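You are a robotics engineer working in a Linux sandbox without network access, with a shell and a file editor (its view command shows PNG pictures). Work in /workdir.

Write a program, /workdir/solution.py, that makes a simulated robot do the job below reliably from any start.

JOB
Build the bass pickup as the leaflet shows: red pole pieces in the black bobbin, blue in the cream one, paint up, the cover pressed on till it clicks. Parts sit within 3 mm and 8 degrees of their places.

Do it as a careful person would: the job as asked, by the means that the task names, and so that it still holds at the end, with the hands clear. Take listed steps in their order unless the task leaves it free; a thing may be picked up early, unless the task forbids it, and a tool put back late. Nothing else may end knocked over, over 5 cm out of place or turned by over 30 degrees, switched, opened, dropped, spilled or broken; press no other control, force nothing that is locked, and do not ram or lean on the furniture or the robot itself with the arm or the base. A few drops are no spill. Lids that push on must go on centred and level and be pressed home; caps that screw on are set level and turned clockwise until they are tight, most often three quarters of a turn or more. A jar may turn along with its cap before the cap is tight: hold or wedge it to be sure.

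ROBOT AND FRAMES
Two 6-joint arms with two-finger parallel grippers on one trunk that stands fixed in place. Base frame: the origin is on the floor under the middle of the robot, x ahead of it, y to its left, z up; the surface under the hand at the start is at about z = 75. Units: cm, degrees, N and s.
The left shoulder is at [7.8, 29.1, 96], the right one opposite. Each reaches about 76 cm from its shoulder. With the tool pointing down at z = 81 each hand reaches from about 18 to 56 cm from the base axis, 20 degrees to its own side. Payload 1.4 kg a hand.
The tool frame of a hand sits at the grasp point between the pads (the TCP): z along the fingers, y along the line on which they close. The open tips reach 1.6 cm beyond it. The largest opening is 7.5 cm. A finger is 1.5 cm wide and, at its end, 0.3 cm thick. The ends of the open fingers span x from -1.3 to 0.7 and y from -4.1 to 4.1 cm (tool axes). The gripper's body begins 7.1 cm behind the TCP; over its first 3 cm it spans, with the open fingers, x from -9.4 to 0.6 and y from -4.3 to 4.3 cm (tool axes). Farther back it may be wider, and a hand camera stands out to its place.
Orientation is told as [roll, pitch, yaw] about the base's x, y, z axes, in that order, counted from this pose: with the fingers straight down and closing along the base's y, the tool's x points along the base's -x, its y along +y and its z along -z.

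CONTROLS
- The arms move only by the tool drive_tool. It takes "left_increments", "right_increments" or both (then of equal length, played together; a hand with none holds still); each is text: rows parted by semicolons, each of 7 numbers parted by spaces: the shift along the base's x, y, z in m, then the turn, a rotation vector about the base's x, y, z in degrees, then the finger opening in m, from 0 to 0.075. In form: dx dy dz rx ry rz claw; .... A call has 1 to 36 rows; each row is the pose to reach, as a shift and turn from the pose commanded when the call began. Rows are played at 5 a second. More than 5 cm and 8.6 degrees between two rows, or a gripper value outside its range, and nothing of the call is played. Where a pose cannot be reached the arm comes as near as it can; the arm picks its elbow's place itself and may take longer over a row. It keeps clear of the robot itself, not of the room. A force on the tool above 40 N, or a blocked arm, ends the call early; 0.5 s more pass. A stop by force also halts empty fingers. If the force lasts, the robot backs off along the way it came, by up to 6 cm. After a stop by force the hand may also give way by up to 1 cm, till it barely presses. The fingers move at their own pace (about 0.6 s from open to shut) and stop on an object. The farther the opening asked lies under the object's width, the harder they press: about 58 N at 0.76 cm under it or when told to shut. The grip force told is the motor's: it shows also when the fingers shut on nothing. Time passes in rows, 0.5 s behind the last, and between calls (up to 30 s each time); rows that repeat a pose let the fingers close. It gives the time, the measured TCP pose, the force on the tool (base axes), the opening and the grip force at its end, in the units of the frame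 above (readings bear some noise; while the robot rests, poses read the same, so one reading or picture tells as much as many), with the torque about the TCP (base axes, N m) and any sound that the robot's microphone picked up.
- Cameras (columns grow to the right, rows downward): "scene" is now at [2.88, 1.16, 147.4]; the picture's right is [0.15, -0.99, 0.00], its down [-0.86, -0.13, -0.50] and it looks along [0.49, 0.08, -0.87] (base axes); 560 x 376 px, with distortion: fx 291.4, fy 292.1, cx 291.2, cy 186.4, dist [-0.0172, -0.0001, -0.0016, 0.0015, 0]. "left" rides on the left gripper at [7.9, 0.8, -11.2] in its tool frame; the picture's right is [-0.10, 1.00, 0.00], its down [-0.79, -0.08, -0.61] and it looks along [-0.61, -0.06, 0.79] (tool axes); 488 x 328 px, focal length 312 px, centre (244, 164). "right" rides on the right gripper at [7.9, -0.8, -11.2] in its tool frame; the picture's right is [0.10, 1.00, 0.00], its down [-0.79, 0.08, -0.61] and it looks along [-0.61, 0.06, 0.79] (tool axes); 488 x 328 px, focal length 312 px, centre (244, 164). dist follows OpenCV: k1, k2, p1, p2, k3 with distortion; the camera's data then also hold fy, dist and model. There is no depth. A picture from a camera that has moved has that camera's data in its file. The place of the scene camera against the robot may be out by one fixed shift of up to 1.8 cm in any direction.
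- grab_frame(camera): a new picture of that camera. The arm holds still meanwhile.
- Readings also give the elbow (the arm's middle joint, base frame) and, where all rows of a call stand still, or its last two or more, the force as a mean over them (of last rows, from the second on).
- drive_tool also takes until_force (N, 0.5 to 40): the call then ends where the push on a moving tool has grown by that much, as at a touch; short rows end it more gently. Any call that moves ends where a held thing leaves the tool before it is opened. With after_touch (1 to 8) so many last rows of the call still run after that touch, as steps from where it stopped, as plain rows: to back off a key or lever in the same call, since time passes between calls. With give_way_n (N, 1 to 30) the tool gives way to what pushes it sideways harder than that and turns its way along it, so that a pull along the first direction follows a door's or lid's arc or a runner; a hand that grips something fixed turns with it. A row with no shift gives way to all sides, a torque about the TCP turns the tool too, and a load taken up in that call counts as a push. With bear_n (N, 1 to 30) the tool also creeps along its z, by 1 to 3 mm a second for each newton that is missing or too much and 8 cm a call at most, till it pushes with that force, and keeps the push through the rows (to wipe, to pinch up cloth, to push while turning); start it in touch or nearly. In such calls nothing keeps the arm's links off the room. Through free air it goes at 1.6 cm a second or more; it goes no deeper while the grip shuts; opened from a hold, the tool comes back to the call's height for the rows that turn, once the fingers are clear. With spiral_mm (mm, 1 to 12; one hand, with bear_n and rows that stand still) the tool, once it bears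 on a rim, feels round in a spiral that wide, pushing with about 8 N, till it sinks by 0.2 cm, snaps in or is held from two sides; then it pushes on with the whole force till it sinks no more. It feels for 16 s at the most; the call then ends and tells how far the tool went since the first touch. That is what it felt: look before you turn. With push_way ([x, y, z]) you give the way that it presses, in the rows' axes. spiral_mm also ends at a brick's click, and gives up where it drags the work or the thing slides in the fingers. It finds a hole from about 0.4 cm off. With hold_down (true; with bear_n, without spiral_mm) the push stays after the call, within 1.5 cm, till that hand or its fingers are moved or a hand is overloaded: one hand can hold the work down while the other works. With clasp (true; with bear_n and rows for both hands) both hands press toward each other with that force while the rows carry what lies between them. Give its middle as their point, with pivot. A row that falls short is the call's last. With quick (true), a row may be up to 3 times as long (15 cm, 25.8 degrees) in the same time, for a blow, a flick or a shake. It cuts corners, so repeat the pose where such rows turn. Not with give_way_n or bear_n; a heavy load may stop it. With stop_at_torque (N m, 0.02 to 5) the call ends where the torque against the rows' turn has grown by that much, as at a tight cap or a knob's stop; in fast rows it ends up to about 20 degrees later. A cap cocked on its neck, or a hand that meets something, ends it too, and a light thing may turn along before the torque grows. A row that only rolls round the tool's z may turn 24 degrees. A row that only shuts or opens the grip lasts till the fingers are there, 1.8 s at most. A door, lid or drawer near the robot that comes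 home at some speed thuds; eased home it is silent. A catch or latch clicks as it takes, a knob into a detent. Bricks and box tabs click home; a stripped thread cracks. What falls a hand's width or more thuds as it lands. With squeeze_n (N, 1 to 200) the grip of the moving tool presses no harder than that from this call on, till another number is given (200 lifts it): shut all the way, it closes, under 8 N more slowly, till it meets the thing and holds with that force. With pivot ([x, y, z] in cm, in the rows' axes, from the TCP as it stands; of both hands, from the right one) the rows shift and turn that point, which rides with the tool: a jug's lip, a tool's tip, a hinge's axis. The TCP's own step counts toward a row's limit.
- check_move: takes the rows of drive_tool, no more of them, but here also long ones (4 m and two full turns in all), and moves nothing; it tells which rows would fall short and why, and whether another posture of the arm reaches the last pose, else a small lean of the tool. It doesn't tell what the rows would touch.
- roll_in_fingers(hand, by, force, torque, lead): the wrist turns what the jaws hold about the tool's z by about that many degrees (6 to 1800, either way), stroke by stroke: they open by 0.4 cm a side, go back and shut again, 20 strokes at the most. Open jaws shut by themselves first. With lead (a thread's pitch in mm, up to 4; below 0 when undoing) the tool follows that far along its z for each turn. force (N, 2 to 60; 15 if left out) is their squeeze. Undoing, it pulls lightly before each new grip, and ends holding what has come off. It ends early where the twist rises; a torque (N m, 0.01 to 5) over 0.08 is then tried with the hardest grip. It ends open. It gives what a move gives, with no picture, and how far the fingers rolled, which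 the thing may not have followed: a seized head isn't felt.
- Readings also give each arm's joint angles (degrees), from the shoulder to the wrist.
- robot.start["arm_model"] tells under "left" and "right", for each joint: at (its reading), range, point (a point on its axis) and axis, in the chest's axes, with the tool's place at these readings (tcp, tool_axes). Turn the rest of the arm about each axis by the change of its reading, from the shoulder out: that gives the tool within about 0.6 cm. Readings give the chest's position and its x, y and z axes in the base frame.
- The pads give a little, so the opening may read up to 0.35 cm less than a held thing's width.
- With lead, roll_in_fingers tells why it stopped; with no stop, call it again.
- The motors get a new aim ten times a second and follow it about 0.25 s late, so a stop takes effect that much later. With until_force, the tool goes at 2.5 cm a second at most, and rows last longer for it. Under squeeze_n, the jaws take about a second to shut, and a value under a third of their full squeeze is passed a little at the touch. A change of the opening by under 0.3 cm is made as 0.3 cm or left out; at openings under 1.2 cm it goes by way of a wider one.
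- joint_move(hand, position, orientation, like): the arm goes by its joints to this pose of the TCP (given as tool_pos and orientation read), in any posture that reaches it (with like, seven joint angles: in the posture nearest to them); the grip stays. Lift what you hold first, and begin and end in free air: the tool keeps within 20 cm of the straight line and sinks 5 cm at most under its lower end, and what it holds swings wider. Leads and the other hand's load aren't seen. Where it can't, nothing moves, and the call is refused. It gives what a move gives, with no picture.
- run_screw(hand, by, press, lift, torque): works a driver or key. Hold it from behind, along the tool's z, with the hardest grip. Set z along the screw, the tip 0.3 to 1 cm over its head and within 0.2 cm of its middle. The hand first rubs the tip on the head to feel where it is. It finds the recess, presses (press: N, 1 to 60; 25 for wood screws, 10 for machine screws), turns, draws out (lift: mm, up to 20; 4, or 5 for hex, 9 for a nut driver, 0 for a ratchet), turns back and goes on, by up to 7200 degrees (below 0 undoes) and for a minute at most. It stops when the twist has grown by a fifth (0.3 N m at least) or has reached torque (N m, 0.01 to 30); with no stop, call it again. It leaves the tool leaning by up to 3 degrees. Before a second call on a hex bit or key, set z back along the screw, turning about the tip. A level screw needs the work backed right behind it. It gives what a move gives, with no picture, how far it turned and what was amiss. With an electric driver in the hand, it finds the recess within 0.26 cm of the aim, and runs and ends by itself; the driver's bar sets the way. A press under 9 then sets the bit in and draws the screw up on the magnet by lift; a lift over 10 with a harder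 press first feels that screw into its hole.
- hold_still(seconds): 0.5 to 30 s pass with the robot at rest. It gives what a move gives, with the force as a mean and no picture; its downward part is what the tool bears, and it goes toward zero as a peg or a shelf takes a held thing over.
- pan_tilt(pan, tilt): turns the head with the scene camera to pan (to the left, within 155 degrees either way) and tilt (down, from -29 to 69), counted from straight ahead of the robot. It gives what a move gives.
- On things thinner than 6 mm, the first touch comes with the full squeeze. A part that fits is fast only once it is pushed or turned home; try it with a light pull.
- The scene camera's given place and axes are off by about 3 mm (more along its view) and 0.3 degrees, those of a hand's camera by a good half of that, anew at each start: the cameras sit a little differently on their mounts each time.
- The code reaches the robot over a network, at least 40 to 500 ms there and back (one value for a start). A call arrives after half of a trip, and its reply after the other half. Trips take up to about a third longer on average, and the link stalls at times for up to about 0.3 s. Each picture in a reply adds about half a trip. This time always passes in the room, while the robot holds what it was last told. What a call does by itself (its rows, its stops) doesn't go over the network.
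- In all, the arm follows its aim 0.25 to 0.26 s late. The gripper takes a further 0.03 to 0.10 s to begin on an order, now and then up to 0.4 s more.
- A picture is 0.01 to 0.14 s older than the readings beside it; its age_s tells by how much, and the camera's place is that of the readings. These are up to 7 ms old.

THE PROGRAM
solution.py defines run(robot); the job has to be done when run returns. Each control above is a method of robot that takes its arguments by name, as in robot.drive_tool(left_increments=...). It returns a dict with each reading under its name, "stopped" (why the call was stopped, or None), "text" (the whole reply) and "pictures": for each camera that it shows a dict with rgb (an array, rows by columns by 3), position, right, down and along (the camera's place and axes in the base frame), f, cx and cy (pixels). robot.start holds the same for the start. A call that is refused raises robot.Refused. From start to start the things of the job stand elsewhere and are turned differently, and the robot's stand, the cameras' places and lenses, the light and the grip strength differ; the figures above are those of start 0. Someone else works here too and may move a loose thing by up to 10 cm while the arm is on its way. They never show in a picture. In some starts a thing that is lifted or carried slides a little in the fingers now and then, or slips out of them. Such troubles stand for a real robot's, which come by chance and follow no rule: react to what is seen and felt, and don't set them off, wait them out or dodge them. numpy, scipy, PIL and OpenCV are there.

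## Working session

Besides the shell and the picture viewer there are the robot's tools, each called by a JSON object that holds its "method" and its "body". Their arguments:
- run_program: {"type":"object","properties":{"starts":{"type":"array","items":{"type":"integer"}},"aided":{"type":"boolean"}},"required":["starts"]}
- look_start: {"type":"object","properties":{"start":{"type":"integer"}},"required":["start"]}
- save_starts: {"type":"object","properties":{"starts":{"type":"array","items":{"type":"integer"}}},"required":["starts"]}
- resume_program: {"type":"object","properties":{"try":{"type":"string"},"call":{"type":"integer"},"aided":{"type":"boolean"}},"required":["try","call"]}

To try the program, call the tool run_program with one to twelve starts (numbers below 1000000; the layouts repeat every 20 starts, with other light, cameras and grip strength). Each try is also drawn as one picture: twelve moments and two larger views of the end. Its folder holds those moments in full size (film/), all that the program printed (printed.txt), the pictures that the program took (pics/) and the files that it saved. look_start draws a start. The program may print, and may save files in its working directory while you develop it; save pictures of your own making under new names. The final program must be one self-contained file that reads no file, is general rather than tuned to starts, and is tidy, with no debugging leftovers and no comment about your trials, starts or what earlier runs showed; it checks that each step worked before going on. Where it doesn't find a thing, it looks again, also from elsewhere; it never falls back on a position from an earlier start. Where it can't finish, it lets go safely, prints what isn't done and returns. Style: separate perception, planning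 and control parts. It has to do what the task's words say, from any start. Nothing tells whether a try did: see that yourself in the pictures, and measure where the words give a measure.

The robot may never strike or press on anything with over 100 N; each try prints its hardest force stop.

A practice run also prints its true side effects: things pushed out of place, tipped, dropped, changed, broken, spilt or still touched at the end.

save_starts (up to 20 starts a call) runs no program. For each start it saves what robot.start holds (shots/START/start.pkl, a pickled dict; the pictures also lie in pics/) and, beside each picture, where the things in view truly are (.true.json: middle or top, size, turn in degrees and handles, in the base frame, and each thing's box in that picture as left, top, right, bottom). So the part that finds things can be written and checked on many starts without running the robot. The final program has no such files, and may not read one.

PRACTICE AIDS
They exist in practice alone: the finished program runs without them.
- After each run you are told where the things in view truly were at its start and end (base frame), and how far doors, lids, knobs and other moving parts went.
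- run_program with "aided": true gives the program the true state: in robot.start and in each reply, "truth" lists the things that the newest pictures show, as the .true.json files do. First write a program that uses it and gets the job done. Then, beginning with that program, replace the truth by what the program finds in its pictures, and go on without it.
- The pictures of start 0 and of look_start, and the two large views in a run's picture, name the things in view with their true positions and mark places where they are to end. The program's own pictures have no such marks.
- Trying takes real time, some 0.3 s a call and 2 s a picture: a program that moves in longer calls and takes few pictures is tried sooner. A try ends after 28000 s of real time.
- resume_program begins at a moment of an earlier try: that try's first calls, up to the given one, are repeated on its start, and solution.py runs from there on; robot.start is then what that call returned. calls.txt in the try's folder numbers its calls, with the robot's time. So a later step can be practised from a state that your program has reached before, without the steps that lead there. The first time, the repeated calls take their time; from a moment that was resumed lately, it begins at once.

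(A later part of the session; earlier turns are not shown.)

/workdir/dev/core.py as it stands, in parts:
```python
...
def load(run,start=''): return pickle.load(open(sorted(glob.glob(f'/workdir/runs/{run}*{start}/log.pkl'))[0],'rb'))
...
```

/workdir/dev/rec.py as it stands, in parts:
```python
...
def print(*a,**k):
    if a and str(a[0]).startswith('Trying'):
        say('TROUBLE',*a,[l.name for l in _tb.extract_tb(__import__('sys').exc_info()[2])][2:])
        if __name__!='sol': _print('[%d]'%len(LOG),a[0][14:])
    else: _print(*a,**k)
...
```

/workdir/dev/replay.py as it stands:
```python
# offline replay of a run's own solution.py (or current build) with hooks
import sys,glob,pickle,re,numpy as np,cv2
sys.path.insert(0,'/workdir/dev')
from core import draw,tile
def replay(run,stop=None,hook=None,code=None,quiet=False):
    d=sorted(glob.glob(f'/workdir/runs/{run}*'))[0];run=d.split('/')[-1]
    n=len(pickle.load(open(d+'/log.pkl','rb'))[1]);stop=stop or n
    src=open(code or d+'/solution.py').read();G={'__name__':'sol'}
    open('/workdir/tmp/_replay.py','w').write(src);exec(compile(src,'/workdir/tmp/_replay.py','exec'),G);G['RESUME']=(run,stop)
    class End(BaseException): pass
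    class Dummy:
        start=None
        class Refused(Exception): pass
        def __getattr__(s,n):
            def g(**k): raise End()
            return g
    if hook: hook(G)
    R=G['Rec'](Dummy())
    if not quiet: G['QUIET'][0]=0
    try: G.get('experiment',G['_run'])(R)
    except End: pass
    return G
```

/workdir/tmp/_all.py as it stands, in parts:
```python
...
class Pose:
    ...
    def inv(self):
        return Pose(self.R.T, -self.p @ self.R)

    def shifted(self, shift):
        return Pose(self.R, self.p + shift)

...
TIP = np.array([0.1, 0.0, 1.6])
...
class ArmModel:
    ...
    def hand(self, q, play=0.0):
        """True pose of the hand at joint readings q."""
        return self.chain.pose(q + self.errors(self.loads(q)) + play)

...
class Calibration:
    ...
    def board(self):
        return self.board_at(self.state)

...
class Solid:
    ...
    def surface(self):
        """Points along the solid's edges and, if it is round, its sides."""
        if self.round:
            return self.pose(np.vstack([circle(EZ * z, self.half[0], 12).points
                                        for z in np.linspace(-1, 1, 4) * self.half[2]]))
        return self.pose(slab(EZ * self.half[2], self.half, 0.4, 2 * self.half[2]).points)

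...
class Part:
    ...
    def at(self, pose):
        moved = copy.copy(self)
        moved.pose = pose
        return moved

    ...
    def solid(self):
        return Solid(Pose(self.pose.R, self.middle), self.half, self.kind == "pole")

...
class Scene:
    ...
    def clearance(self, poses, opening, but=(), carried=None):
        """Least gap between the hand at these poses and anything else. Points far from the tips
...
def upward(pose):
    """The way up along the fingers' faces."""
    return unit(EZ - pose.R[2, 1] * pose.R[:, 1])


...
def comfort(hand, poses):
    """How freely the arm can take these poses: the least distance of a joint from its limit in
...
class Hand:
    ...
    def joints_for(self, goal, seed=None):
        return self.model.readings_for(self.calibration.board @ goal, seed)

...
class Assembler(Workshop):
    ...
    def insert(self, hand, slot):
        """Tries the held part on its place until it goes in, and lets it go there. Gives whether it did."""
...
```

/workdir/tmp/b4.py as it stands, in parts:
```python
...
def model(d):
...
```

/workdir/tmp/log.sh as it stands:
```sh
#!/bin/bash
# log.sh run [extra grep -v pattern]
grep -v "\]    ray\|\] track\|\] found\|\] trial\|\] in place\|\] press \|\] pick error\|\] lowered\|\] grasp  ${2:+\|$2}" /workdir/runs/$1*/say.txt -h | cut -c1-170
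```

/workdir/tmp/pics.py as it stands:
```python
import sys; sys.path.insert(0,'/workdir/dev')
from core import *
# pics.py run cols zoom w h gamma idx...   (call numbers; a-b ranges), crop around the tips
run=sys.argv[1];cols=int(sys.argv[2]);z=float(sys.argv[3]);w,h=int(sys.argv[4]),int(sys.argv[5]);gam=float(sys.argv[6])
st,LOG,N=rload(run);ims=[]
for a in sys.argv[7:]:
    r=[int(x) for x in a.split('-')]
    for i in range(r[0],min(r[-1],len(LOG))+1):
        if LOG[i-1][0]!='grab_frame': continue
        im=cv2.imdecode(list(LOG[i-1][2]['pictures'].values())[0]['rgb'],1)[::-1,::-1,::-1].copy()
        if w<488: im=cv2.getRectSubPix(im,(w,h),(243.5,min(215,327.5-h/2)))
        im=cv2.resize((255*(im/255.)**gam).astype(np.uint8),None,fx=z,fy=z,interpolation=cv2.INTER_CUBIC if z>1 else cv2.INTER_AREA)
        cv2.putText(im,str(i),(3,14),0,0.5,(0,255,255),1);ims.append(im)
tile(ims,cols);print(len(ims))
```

{"method": "run_program", "body": {"starts": [0,3,9,8]}}

```text
start 0: the program ran to its end; ended at 1112 s after 439 calls; force stops 0; side effects: none; picture: runs/024_start0/film.png
truly, at the start (base frame, cm): wound bobbin middle [29.4, 22.7, 76.6], turned -90.0 degrees; pole piece middle [26.9, 30.5, 77.0], turned 100.0 degrees; pole piece middle [41.4, 26.6, 76.1], turned -142.0 degrees; pole piece middle [24.2, 14.9, 77.0], turned -175.0 degrees; wound bobbin middle [23.1, 37.5, 76.2], turned 108.0 degrees; pole piece middle [31.6, -19.3, 76.1], turned -46.0 degrees; pole piece middle [23.4, 9.0, 77.0], turned 75.0 degrees; pole piece middle [20.9, -20.0, 76.1], turned 56.0 degrees; pole piece middle [24.7, -16.9, 77.0], turned -112.0 degrees; pickup cover middle [33.2, -8.5, 77.0], turned -90.0 degrees; pickup baseplate middle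 [29.2, 8.0, 76.9], turned -90.0 degrees; pickup work board middle [29.2, 8.0, 75.9], turned -90.0 degrees; pickup leaflet middle [49.6, -0.4, 88.1], turned -92.0 degrees; paper roll middle [47.5, 25.5, 77.8], turned 180.0 degrees; staple strip middle [48.0, 34.0, 75.5], turned -90.0 degrees; pencil middle [54.0, 42.5, 75.3], turned -90.0 degrees
truly, at the end (base frame, cm): wound bobbin middle [30.5, 8.0, 76.8], turned -90.0 degrees; pole piece middle [18.2, 36.6, 76.1], turned -18.0 degrees; wound bobbin middle [28.0, 8.0, 76.8], turned -90.0 degrees; pole piece middle [31.6, -19.3, 76.1], turned -46.0 degrees; pole piece middle [20.9, -20.0, 76.1], turned 56.0 degrees; pole piece middle [24.7, -16.9, 77.0], turned -112.0 degrees; pickup cover middle [33.2, -8.5, 77.0], turned -90.0 degrees; staple strip middle [48.0, 34.0, 75.5], turned -90.0 degrees; paper roll middle [47.5, 25.5, 77.8], turned 180.0 degrees; letter middle [51.8, -40.0, 75.2], turned -178.0 degrees; letter middle [51.8, -40.0, 75.1], turned -180.0 degrees; wad of receipts middle [33.0, -72.0, 75.4], turned -76.0 degrees; label cassette middle [52.0, 57.0, 77.4], turned -90.0 degrees; pencil middle [54.0, 42.5, 75.3], turned -90.0 degrees; pencil middle [54.0, 44.9, 75.3], turned -90.0 degrees; pencil middle [54.0, 47.3, 75.3], turned -90.0 degrees
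truly, parts that move: adding machine plus key slides from 0 (shut) to 3 (open) mm: -0 at the start, -0 to -0 on the way, -0 at the end
[82] the left hand was stopped: stopped in row 6 (left hand): the held thing left the tool; the commanded pose is now the measured one.
[141] no free way for the left hand.
[294] the red pole can't be gripped.
[294] the red pole can't be gripped.
[342] the red pole can't be gripped.
[342] the red pole can't be gripped.
[342] the red pole can't be gripped.
[390] the red pole can't be gripped.
[390] the red pole can't be gripped.
[390] the red pole can't be gripped.
[438] the red pole can't be gripped.
Not done: red pole not fitted, blue pole not fitted, blue pole not fitted, blue pole not fitted, blue pole not fitted, black cover not fitted, cover not latched.

start 3: the program ran to its end; ended at 763 s after 393 calls; force stops 0; side effects: none; picture: runs/024_start3/film.png
truly, at the start (base frame, cm): wound bobbin middle [48.7, 33.7, 76.6], turned -19.0 degrees; pole piece middle [35.7, 30.0, 77.0], turned 113.0 degrees; pole piece middle [49.8, 28.0, 77.0], turned -144.0 degrees; pole piece middle [36.9, 34.9, 76.1], turned -121.0 degrees; pole piece middle [55.8, 20.0, 75.5], turned 94.0 degrees; wound bobbin middle [45.0, 24.5, 76.6], turned -90.0 degrees; pole piece middle [34.3, 8.6, 77.0], turned 162.0 degrees; pole piece middle [38.3, -22.7, 76.1], turned -14.0 degrees; pole piece middle [32.4, -21.2, 76.1], turned -100.0 degrees; pole piece middle [48.3, -20.1, 76.1], turned -175.0 degrees; pickup cover middle [48.2, -8.5, 77.0], turned -90.0 degrees; pickup baseplate middle [44.2, 8.0, 76.9], turned -90.0 degrees; pickup work board middle [44.2, 8.0, 75.9], turned -90.0 degrees; paper roll middle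 [62.5, 25.5, 77.8], turned 180.0 degrees; staple strip middle [63.0, 34.0, 75.5], turned -90.0 degrees; pickup leaflet middle [64.5, -1.9, 88.1], turned -89.0 degrees
truly, at the end (base frame, cm): wound bobbin middle [45.4, 8.1, 76.8], turned -90.0 degrees; pole piece middle [45.3, 5.2, 77.3], turned 81.0 degrees; pole piece middle [45.3, 7.1, 77.3], turned 143.0 degrees; pole piece middle [45.4, 9.0, 77.3], turned 80.0 degrees; pole piece middle [45.3, 10.9, 77.3], turned 16.0 degrees; wound bobbin middle [43.0, 8.0, 76.8], turned -90.0 degrees; pole piece middle [43.0, 10.9, 77.3], turned 143.0 degrees; pole piece middle [43.0, 9.0, 77.3], turned 18.0 degrees; pole piece middle [43.0, 5.1, 77.3], turned -75.0 degrees; pole piece middle [42.9, 7.0, 77.3], turned -143.0 degrees; pickup cover middle [44.2, 8.0, 77.3], turned -90.0 degrees
truly, parts that move: adding machine nine key slides from 0 (shut) to 3 (open) mm: -0 at the start, -0 to -0 on the way, -0 at the end; adding machine seven key slides from 0 (shut) to 3 (open) mm: -0 at the start, -0 to -0 on the way, -0 at the end; adding machine eight key slides from 0 (shut) to 3 (open) mm: -0 at the start, -0 to -0 on the way, -0 at the end
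[66] no free way for the left hand.
[340] the black cover isn't where it was.
The pickup is built.

start 9: the program ran to its end; ended at 1255 s after 623 calls; force stops 0; side effects: none; picture: runs/024_start9/film.png
truly, at the start (base frame, cm): wound bobbin middle [35.8, 13.3, 76.6], turned -129.0 degrees; pole piece middle [25.3, 22.2, 77.0], turned -101.0 degrees; pole piece middle [45.9, 19.6, 76.1], turned 129.0 degrees; pole piece middle [26.2, 26.5, 76.1], turned 167.0 degrees; pole piece middle [24.5, 6.0, 77.0], turned -141.0 degrees; wound bobbin middle [33.0, 25.1, 76.4], turned 106.0 degrees; pole piece middle [22.1, -2.2, 76.1], turned -177.0 degrees; pole piece middle [39.5, -27.8, 77.0], turned -24.0 degrees; pole piece middle [22.3, -13.5, 75.5], turned -91.0 degrees; pole piece middle [30.3, -31.8, 76.1], turned -1.0 degrees; pickup cover middle [38.2, -18.5, 77.0], turned -90.0 degrees; pickup baseplate middle [34.2, -2.0, 76.9], turned -90.0 degrees; pickup work board middle [34.2, -2.0, 75.9], turned -90.0 degrees; pickup leaflet middle [54.9, -12.7, 88.1], turned -88.0 degrees; paper roll middle [52.5, 15.5, 77.8], turned 180.0 degrees; staple strip middle [53.0, 24.0, 75.5], turned -90.0 degrees
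truly, at the end (base frame, cm): wound bobbin middle [35.4, -2.0, 76.8], turned 90.0 degrees; pole piece middle [35.4, -3.0, 77.3], turned -156.0 degrees; pole piece middle [35.4, -1.1, 77.3], turned 52.0 degrees; pole piece middle [35.4, -4.9, 77.3], turned 98.0 degrees; pole piece middle [35.5, 0.8, 77.3], turned -178.0 degrees; wound bobbin middle [33.0, -2.0, 76.8], turned 90.0 degrees; pole piece middle [33.0, -3.0, 77.3], turned -132.0 degrees; pole piece middle [33.0, 0.8, 77.3], turned 34.0 degrees; pole piece middle [33.0, -4.8, 77.3], turned -67.0 degrees; pole piece middle [33.0, -1.1, 77.3], turned 77.0 degrees; pickup cover middle [44.9, -11.9, 77.1], turned -88.0 degrees; label cassette middle [57.0, 47.0, 77.4], turned -90.0 degrees; pencil middle [59.0, 39.7, 75.3], turned -90.0 degrees; pencil middle [59.0, 37.3, 75.3], turned -90.0 degrees; pencil middle [59.0, 34.9, 75.3], turned -90.0 degrees; letter middle [56.8, -50.0, 75.2], turned -178.0 degrees
truly, parts that move: adding machine total key slides from 0 (shut) to 3 (open) mm: -0 at the start, -0 to -0 on the way, -0 at the end; adding machine zero key slides from 0 (shut) to 3 (open) mm: -0 at the start, -0 to -0 on the way, -0 at the end; adding machine one key slides from 0 (shut) to 3 (open) mm: -0 at the start, -0 to -0 on the way, -0 at the end
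[287] the blue pole isn't where it was.
[302] the blue pole isn't in the fingers as it should be.
[352] no free way for the right hand.
[422] the right hand was stopped: stopped in row 7 (right hand): the held thing left the tool; the commanded pose is now the measured one.
[472] the black cover can't be gripped.
[522] the black cover can't be gripped.
[522] the black cover can't be gripped.
[522] the black cover can't be gripped.
[572] the black cover can't be gripped.
[572] the black cover can't be gripped.
[572] the black cover can't be gripped.
[622] the black cover can't be gripped.
Not done: black cover not fitted, cover not latched.

start 8: the program ran to its end; ended at 1007 s after 485 calls; force stops 0; side effects: none; picture: runs/024_start8/film.png
truly, at the start (base frame, cm): wound bobbin middle [38.0, 24.8, 75.6], turned 136.0 degrees; pole piece middle [35.8, 9.1, 77.0], turned -45.0 degrees; pole piece middle [36.5, 14.5, 77.0], turned 158.0 degrees; pole piece middle [51.2, 18.0, 77.0], turned -87.0 degrees; pole piece middle [32.5, -1.8, 76.1], turned 125.0 degrees; wound bobbin middle [46.1, 13.4, 76.6], turned 59.0 degrees; pole piece middle [38.4, -18.1, 77.0], turned -90.0 degrees; pole piece middle [40.0, -30.5, 77.0], turned 65.0 degrees; pole piece middle [55.8, -25.0, 75.5], turned 91.0 degrees; pole piece middle [36.7, -32.1, 77.0], turned 115.0 degrees; pickup cover middle [48.2, -23.5, 77.0], turned -90.0 degrees; pickup baseplate middle [44.2, -7.0, 76.9], turned -90.0 degrees; pickup work board middle [44.2, -7.0, 75.9], turned -90.0 degrees; pickup leaflet middle [65.0, -16.0, 88.1], turned -90.0 degrees; paper roll middle [62.5, 10.5, 77.8], turned 180.0 degrees; staple strip middle [63.0, 19.0, 75.5], turned -90.0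 degrees
truly, at the end (base frame, cm): wound bobbin middle [43.0, -7.0, 76.8], turned -90.0 degrees; pole piece middle [43.0, -8.0, 77.3], turned -18.0 degrees; pole piece middle [43.0, -9.9, 77.3], turned 80.0 degrees; pickup cover middle [44.2, -7.0, 77.3], turned -90.0 degrees
truly, parts that move: adding machine zero key slides from 0 (shut) to 3 (open) mm: -0 at the start, -0 to -0 on the way, -0 at the end; adding machine one key slides from 0 (shut) to 3 (open) mm: -0 at the start, -0 to -0 on the way, -0 at the end
[281] the blue pole isn't where it was.
[297] the blue pole isn't in the fingers as it should be.
The pickup is built.
```

```bash
cd /workdir && cp -r src bak/src_c5b; tmp/log.sh 024_start0 "PECK" | head -40; echo; tmp/log.sh 024_start9 PECK| sed -n '/\[2[3-9][0-9]\]/,$p' | head -50
```

```text
[9] LOOK 227 241 [ 9.  -1.6 -1.  -0.5 -0.6  0.1]
[44] PLAN black bobbin [ 0.22 14.72  0.6 ] left 2.59 yaw -90 pitch 0 roll 0 3.6
[57] grasp SLID [-0.1  0.1  3.3  0.8 -1.4  0. ] 150 178 0 69 87 [-0.1  0.1  3.3  0.8 -1.4  0. ] 2.28
[72] inspected cream bobbin [-6.17 29.51  0.18] [-0.02  0.04  0.01] 7 [0.   0.12 0.99] 0.89
[72] PLAN cream bobbin [-6.17 29.51  0.18] left 21.89 yaw -72 pitch 6 roll -2 3.6
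[82] TROUBLE Trying again: the left hand was stopped: stopped in row 6 (left hand): the held thing left the tool; the commanded pose is now the measured one. ['fetch', 'f
[132] inspected cream bobbin [-1.32 26.7   0.48] [-0.03  0.04  0.  ] 11 [-0.    0.18  0.98] 0.75
[132] PLAN cream bobbin [-1.32 26.7   0.48] left 5.78 yaw 102 pitch 10 roll 2 3.6
[141] TROUBLE Trying again: no free way for the left hand. ['fetch', 'fit', 'insert', 'line_up', 'travel']
[142] set down [ 1.  17.5  1.2] 0 pitch 0.53
[200] PLAN cream bobbin [ 4.13 14.8   0.6 ] left 5.25 yaw -14 pitch 0 roll 0 3.6
[221] PLAN red pole [-2.27 22.52  1.05] left 0.74 yaw 1 pitch 0 roll 0 2.3
[228] grasp SLID [-1.6 -0.1 -1.6  0.1 -0.9  0. ] 21 21 0.58 23 31 [-1.6 -0.1 -1.6  0.1 -0.9  0. ] 0.82
[246] PLAN red pole [-4.99  6.9   1.05] left 7.18 yaw -40 pitch 0 roll 0 2.3
[267] PLAN red pole [12.28 18.65  0.05] left 7.24 yaw 69 pitch 0 roll 0 2.3
[294] inspected red pole [-10.97  28.55   0.05] [ 0.07 -0.11  0.  ] 0 [-0.  0.  1.] 0.78
[294] TROUBLE Trying again: the red pole can't be gripped. ['fetch']
[294] TROUBLE Trying again: the red pole can't be gripped. ['fetch']
[342] inspected red pole [-10.94  28.57   0.05] [ 0.05 -0.06 -0.  ] 0 [-0.  0.  1.] 0.79
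[342] TROUBLE Trying again: the red pole can't be gripped. ['fetch']
[342] TROUBLE Trying again: the red pole can't be gripped. ['fetch']
[342] TROUBLE Trying again: the red pole can't be gripped. ['fetch']
[390] inspected red pole [-10.94  28.56   0.05] [ 0.04 -0.06 -0.  ] 0 [-0.  0.  1.] 0.78
[390] TROUBLE Trying again: the red pole can't be gripped. ['fetch']
[390] TROUBLE Trying again: the red pole can't be gripped. ['fetch']
[390] TROUBLE Trying again: the red pole can't be gripped. ['fetch']
[438] inspected red pole [-10.9   28.59   0.05] [ 0.08 -0.03 -0.  ] 0 [-0.  0.  1.] 0.8
[438] TROUBLE Trying again: the red pole can't be gripped. ['fetch']

[230] PLAN blue pole [-12.11  -0.18   0.05] right 13.65 yaw 29 pitch 0 roll 0 2.3
[259] inspected blue pole [-11.97 -11.49  -0.53] [-0.02  0.   -0.  ] 90 [-1.    0.02  0.  ] 0.86
[259] PLAN blue pole [-11.97 -11.49  -0.53] right 58.54 yaw -1 pitch 11 roll 0 2.3
[269] set down [-6.98 -6.05  0.47] 90 pitch 100.98
[274] down 0.02 90 0.34
[282] inspected blue pole [-7.04 -4.95  0.47] [ 0.03  0.02 -0.02] 90 [ 0.03 -1.   -0.  ] 0.86
[282] PLAN blue pole [-7.04 -4.95  0.47] right 74.95 yaw 92 pitch -43 roll 0 2.3
[285] LOOK 232 433 [ 1.3  0.9  0.7  0.2 -0.4 -0. ]
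[287] LOOK 259 451 [ 3.6  2.6 -0.6  0.4 -0.6  0.4]
[287] TROUBLE Trying again: the blue pole isn't where it was. ['fetch', 'pick', 'track']
[293] inspected blue pole [-7.04 -4.95  0.47] [0.11 0.48 0.  ] 90 [ 0.02 -1.   -0.  ] 0.86
[293] PLAN blue pole [-7.04 -4.95  0.47] right 89.94 yaw 91 pitch -43 roll 0 2.3
[296] LOOK 253 434 [ 1.5  1.   0.6  0.3 -0.4  0.1]
[300] LOOK 266 468 [ 0.3 -0.1  0.6 -0.3 -0.1  0.1]
[302] TROUBLE Trying again: the blue pole isn't in the fingers as it should be. ['fetch', 'pick', 'look', 'measure_grasp']
[352] inspected blue pole [-6.76 -4.7   0.47] [ 0.01 -0.    0.  ] 90 [ 0.03 -1.   -0.  ] 0.86
[352] PLAN blue pole [-6.76 -4.7   0.47] right 96.12 yaw -88 pitch 35 roll 0 2.3
[352] TROUBLE Trying again: no free way for the right hand. ['fetch', 'pick', 'travel']
[358] inspected blue pole [-6.76 -4.7   0.47] [-0. -0. -0.] 90 [ 0.05 -1.    0.  ] 0.86
[358] PLAN blue pole [-6.76 -4.7   0.47] right 104.93 yaw 93 pitch -43 roll 0 2.3
[361] LOOK 252 422 [ 1.2  0.4  1.1  0.3 -0.4 -0. ]
[363] LOOK 254 444 [ 1.3  0.6  1.3  0.3 -0.3 -0. ]
[365] LOOK 217 387 [ 1.5  0.3  1.3  0.2 -0.6  0.3]
[367] LOOK 225 377 [ 1.5 -0.9  1.   0.3 -0.2 -0.3]
[368] LOOK 225 376 [ 1.4 -1.2  1.1  0.3 -0.2 -0.3]
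[368] set down [ 1.1  12.46  2.14] 6 pitch 46.87
[373] grasp SLID [ 0.  -0.1 -0.4 -0.1 -6.9 -0.4] 22 22 0.48 19 28 [ 0.  -0.1 -0.4 -0.1 -6.9 -0.4] 0.81
[373] down 0.56 11 1.13
[382] inspected blue pole [ 0.97 12.35  1.05] [-0.27  0.05 -0.63] 0 [-0. -0.  1.] 0.86
[382] PLAN blue pole [ 0.97 12.35  1.05] left 6.13 yaw -35 pitch 0 roll 0 2.3
[412] PLAN black cover [  4.01 -16.5    1.05] right 2.86 yaw 90 pitch 0 roll 0 6.6
[422] TROUBLE Trying again: the right hand was stopped: stopped in row 7 (right hand): the held thing left the tool; the commanded pose is now the measured one. ['fetch',
[450] LOOK 27 45 [-0.1  0.3  0.4  0.3 -0.  -0.2]
[468] LOOK 13 13 [-0.5  1.1  0.1  0.2  0.   0.2]
[472] inspected black cover [10.75 -9.92  1.06] [ 0.06 -0.01 -0.  ] 23 [ 0.39 -0.    0.92] 0.75
[472] TROUBLE Trying again: the black cover can't be gripped. ['fetch']
[518] LOOK 13 13 [-0.3  1.   0.2  0.2  0.   0.1]
[522] inspected black cover [10.76 -9.94  1.11] [ 0.07 -0.05  0.01] 23 [0.4  0.   0.92] 0.74
[522] TROUBLE Trying again: the black cover can't be gripped. ['fetch']
[522] TROUBLE Trying again: the black cover can't be gripped. ['fetch']
[522] TROUBLE Trying again: the black cover can't be gripped. ['fetch']
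[568] LOOK 13 13 [-0.4  0.9  0.1  0.2  0.   0.1]
[572] inspected black cover [10.76 -9.87  1.04] [ 0.06  0.01 -0.04] 23 [ 0.38 -0.    0.92] 0.75
[572] TROUBLE Trying again: the black cover can't be gripped. ['fetch']
[572] TROUBLE Trying again: the black cover can't be gripped. ['fetch']
[572] TROUBLE Trying again: the black cover can't be gripped. ['fetch']
[618] LOOK 13 13 [-0.5  1.1  0.1  0.2  0.   0.1]
[622] inspected black cover [10.76 -9.9   1.05] [ 0.08 -0.01 -0.06] 23 [ 0.39 -0.    0.92] 0.75
[622] TROUBLE Trying again: the black cover can't be gripped. ['fetch']
```

```bash
cd /workdir && sed -n '/^\[282\] PLAN/,/^\[302\]/p' runs/024_start9/say.txt | cut -c1-150; sed -n '/^\[2[3-9][0-9]\] insp/,/^\[297\]/p' runs/024_start8/say.txt | cut -c1-150; python3 tmp/pics.py 024_start9 3 1.3 330 220 0.7 285 287 296 298 300 302 && cp tmp/a.png tmp/b.png && python3 tmp/pics.py 024_start8 3 1.3 330 220 0.7 279 281 290-297 && python3 - <<'E'
import cv2,numpy as np
a,b=cv2.imread('/workdir/tmp/b.png'),cv2.imread('/workdir/tmp/a.png');w=max(a.shape[1],b.shape[1])
cv2.imwrite('/workdir/tmp/a.png',np.vstack([cv2.copyMakeBorder(i,0,0,0,w-i.shape[1],0) for i in (a,b)]))
E
```

```text
[282] PLAN blue pole [-7.04 -4.95  0.47] right 74.95 yaw 92 pitch -43 roll 0 2.3
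[285] LOOK 232 433 [ 1.3  0.9  0.7  0.2 -0.4 -0. ]
[285] track [-1.2 -4.7 -0.  -0.  -0.  -0.2] 55 79 0.37
[287] LOOK 259 451 [ 3.6  2.6 -0.6  0.4 -0.6  0.4]
[287] track [ 0.4 -0.1 -0.   0.   0.   1.6] 41 79 -0.08
[287] TROUBLE Trying again: the blue pole isn't where it was. ['fetch', 'pick', 'track']
[293] inspected blue pole [-7.04 -4.95  0.47] [0.11 0.48 0.  ] 90 [ 0.02 -1.   -0.  ] 0.86
[293] PLAN blue pole [-7.04 -4.95  0.47] right 89.94 yaw 91 pitch -43 roll 0 2.3
[296] LOOK 253 434 [ 1.5  1.   0.6  0.3 -0.4  0.1]
[296] track [-0.8 -4.8 -0.   0.   0.   0.7] 59 79 0.37
[298] track [ 0.6 -5.3 -0.  -0.   0.  -4.1] 52 80 0.1
[298] pick error [1.4  6.06 1.89] lag -0.16
[300] LOOK 266 468 [ 0.3 -0.1  0.6 -0.3 -0.1  0.1]
[300] track [-0.2 -0.6 -0.  -0.  -0.   0.8] 57 79 -0.02
[300] pick error [-1.03  0.8   0.4 ] lag -0.14
[302] grasp  [-1.  -0.  -0.2  0.  -0.  -0. ] 0 0 0.0 -2 0 [-2.   0.  -1.7  0.  -2.  -0. ] 0.0
[276] inspected blue pole [ 11.76 -18.05  -0.53] [ 0.06 -0.04 -0.  ] 90 [1.   0.05 0.  ] 0.8
[276] PLAN blue pole [ 11.76 -18.05  -0.53] right 58.19 yaw 3 pitch -37 roll 0 2.3
[279] LOOK 9 10 [-0.1 -0.5 -0.   0.   0.  -0.1]
[279] track [-4.1 -1.1 -0.   0.  -0.  -1.3] 52 65 0.28
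[281] LOOK 6 7 [ 0.3 -0.5  0.3 -0.  -0.1 -0.1]
[281] track [0. 0. 0. 0. 0. 0.] 0 0 0.0
[281] TROUBLE Trying again: the blue pole isn't where it was. ['fetch', 'pick', 'track']
[287] inspected blue pole [ 11.73 -18.05  -0.53] [ 0.38  0.08 -0.  ] 90 [1.   0.03 0.  ] 0.85
[287] PLAN blue pole [ 11.73 -18.05  -0.53] right 72.31 yaw 2 pitch -31 roll 0 2.3
[290] track [ 0.2  0.  -0.   0.  -0.  -0.3] 58 66 0.72
[292] LOOK 8 8 [ 0.2 -0.3  0.3 -0.1 -0.  -0. ]
[292] track [-1.  -0.6 -0.   0.  -0.  -4.3] 48 60 -0.09
[292] pick error [1.31 0.04 0.31] lag 2.43
[294] grasp  [ 0.5  0.   0.1 -0.  -0.  -0. ] 16 22 -0.0 8 8 [ 0.2  0.   0.1 -0.  -1.5 -0.3] 0.82
[294] LOOK 8 8 [-1.  -1.5 -0.5 -0.1  0.3 -0.2]
[297] TROUBLE Trying again: the blue pole isn't in the fingers as it should be. ['fetch', 'fit', 'set_down', 'look', 'measure_grasp']
6
7
```

View /workdir/tmp/a.png

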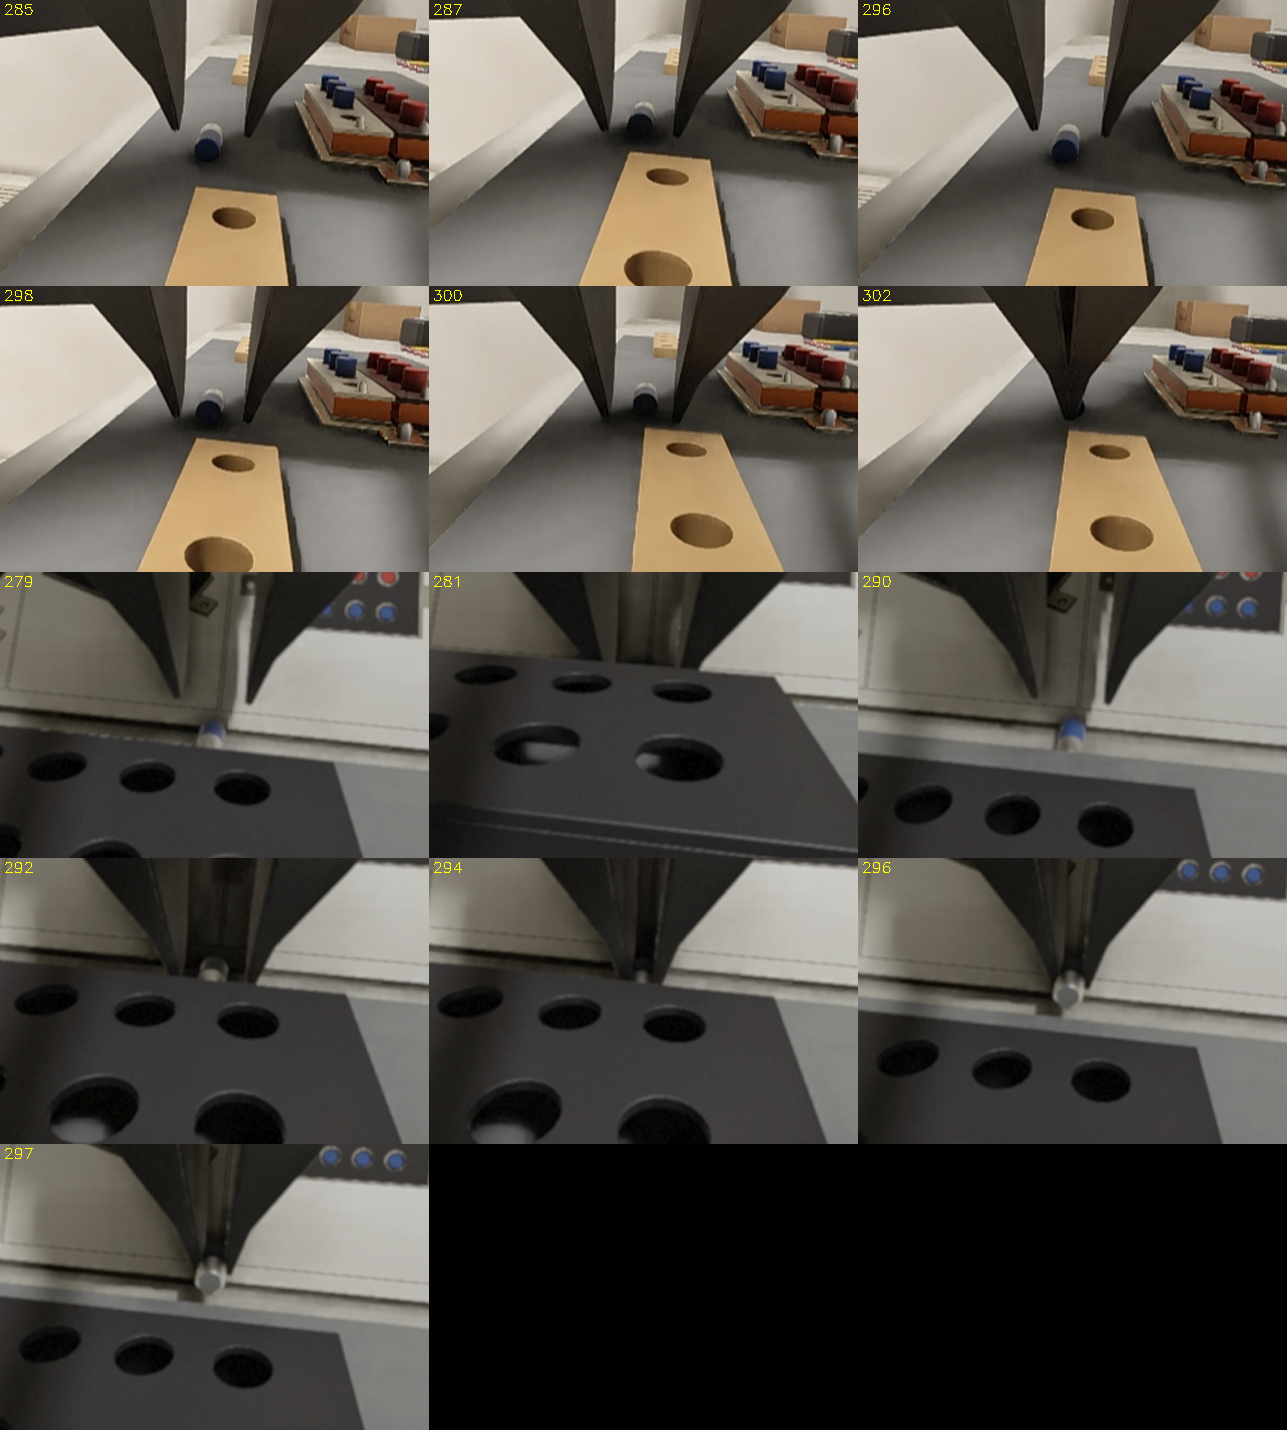

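```bash
cd /workdir && cat > tmp/t5.py <<'E'
import sys; sys.path.insert(0,'/workdir/dev')
from replay import *
def hook(G):
    P=G['Planner'];old=P.route
    def route(self,hand,goal,opening):
        r=old(self,hand,goal,opening)
        if r is None and len(G['LOG'])==int(sys.argv[2]):
            pickle.dump(0,open('/dev/null','wb'));g=type('g',(),G);TIP=G['TIP'];comfort=G['comfort'];upward=G['upward']
            start=hand.pose;print('start',start(TIP),np.degrees(hand.q),comfort(hand,[start]),'goal',goal(TIP),np.degrees(hand.joints_for(goal)),comfort(hand,[goal]))
            but,carried=([hand.load],hand.load.at(hand.grasp).solid().surface()) if hand.load else ([],None)
            for rise in (0,1,2,3,4.5,6,8,11,16):
                h=min(start(TIP)[2],goal(TIP)[2])+rise;first,last=(p.shifted(upward(p)*max(0,h-p(TIP)[2])) for p in (start,goal))
                qa,qb=hand.joints_for(first),hand.joints_for(last)
                if qa is None or qb is None: continue
                sh=np.linspace(0,1,31);poses=[hand.calibration.board.inv@hand.model.hand(qa+(qb-qa)*s) for s in sh];st=[G['tip_at'](first(TIP)+(last(TIP)-first(TIP))*s,p.R) for s,p in zip(sh,poses)]
                print(rise,[round(comfort(hand,x),1) for x in ([first],[last],st,poses)],[round(self.scene.clearance(x,opening,but,carried),2) for x in ([first],[last],st,poses)])
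            raise SystemExit
        return r
    P.route=route
replay(sys.argv[1],int(sys.argv[2])+1,hook,quiet=True)
E
(python3 tmp/t5.py 024_start3 66;python3 tmp/t5.py 024_start0 141) > tmp/o1.txt & python3 tmp/t5.py 024_start9 352; wait; cat tmp/o1.txt
```

```text
start [-7.5  -3.99  7.74] [ 58.24  24.94 105.84  55.6   95.11 -61.68] 23.820953552527982 goal [-6.75 -5.05  2.58] [ 20.54  20.84 146.87   0.69  55.81 113.42] 4.584059292253538
0 [np.float64(23.8), np.float64(4.6), np.float64(4.6), np.float64(4.6)] [4.0, np.float64(1.22), np.float64(1.22), np.float64(0.34)]
1 [np.float64(23.8), np.float64(4.6), np.float64(4.6), np.float64(4.6)] [4.0, np.float64(2.06), np.float64(2.06), np.float64(1.02)]
2 [np.float64(23.8), np.float64(4.6), np.float64(4.6), np.float64(4.6)] [4.0, np.float64(2.99), np.float64(3.0), np.float64(1.75)]
3 [np.float64(23.8), np.float64(4.6), np.float64(4.6), np.float64(4.6)] [4.0, np.float64(3.88), np.float64(3.88), np.float64(2.49)]
4.5 [np.float64(23.8), np.float64(4.6), np.float64(4.6), np.float64(4.6)] [4.0, 4.0, 4.0, np.float64(3.54)]
6 [np.float64(30.7), np.float64(4.6), np.float64(4.6), np.float64(4.6)] [4.0, 4.0, 4.0, 4.0]
8 [np.float64(26.6), np.float64(4.6), np.float64(4.6), np.float64(4.6)] [4.0, 4.0, 4.0, 4.0]
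11 [np.float64(20.2), np.float64(4.6), np.float64(4.6), np.float64(4.6)] [4.0, 4.0, 4.0, 4.0]
16 [np.float64(9.2), np.float64(4.6), np.float64(4.6), np.float64(4.6)] [4.0, 4.0, 4.0, 4.0]
start [1.2  0.08 2.92] [ 34.43  55.09  63.31  62.4   89.63 -57.66] 25.814514776004856 goal [ 0.83 16.54  3.1 ] [  1.95  34.67 100.42  44.12  90.48  90.13] 27.865919811513457
0 [np.float64(25.8), np.float64(27.9), np.float64(25.8), np.float64(25.8)] [np.float64(1.6), np.float64(2.01), np.float64(1.21), np.float64(1.37)]
1 [np.float64(24.0), np.float64(27.9), np.float64(24.0), np.float64(24.0)] [np.float64(2.55), np.float64(2.8), np.float64(2.13), np.float64(2.31)]
2 [np.float64(22.1), np.float64(27.9), np.float64(22.1), np.float64(22.1)] [np.float64(3.53), np.float64(3.78), np.float64(3.13), np.float64(3.3)]
3 [np.float64(20.2), np.float64(27.9), np.float64(20.2), np.float64(20.2)] [4.0, 4.0, 4.0, 4.0]
4.5 [np.float64(17.2), np.float64(27.9), np.float64(17.2), np.float64(17.2)] [4.0, 4.0, 4.0, 4.0]
6 [np.float64(14.0), np.float64(27.9), np.float64(13.9), np.float64(14.0)] [4.0, 4.0, 4.0, 4.0]
8 [np.float64(9.3), np.float64(27.9), np.float64(9.3), np.float64(9.3)] [4.0, 4.0, 4.0, 4.0]
11 [np.float64(1.0), np.float64(22.1), np.float64(0.9), np.float64(1.0)] [4.0, 4.0, 4.0, 4.0]
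start [-1.15 26.67  2.24] [-30.62  14.53 138.38  33.04  80.17  67.4 ] 33.87491363548222 goal [-1.2   0.14  4.63] [ 50.36  25.92 110.77  44.09  89.57 -43.44] 43.910161329142596
0 [np.float64(33.9), np.float64(43.9), np.float64(33.9), np.float64(34.0)] [np.float64(0.55), np.float64(2.42), np.float64(0.04), np.float64(0.14)]
1 [np.float64(34.4), np.float64(43.9), np.float64(34.4), np.float64(34.5)] [np.float64(1.44), np.float64(2.42), np.float64(0.83), np.float64(1.03)]
2 [np.float64(34.9), np.float64(43.9), np.float64(34.9), np.float64(35.0)] [np.float64(2.4), np.float64(2.42), np.float64(1.63), np.float64(1.88)]
3 [np.float64(35.4), np.float64(42.6), np.float64(35.4), np.float64(35.5)] [np.float64(3.37), np.float64(3.03), np.float64(2.53), np.float64(2.81)]
4.5 [np.float64(37.3), np.float64(39.5), np.float64(37.3), np.float64(37.4)] [4.0, 4.0, 4.0, 4.0]
6 [np.float64(39.0), np.float64(36.4), np.float64(36.4), np.float64(36.4)] [4.0, 4.0, 4.0, 4.0]
8 [np.float64(33.9), np.float64(32.1), np.float64(32.1), np.float64(32.1)] [4.0, 4.0, 4.0, 4.0]
11 [np.float64(26.5), np.float64(25.7), np.float64(25.7), np.float64(25.7)] [4.0, 4.0, 4.0, 4.0]
16 [np.float64(14.8), np.float64(14.7), np.float64(14.7), np.float64(14.7)] [4.0, 4.0, 4.0, 4.0]
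```

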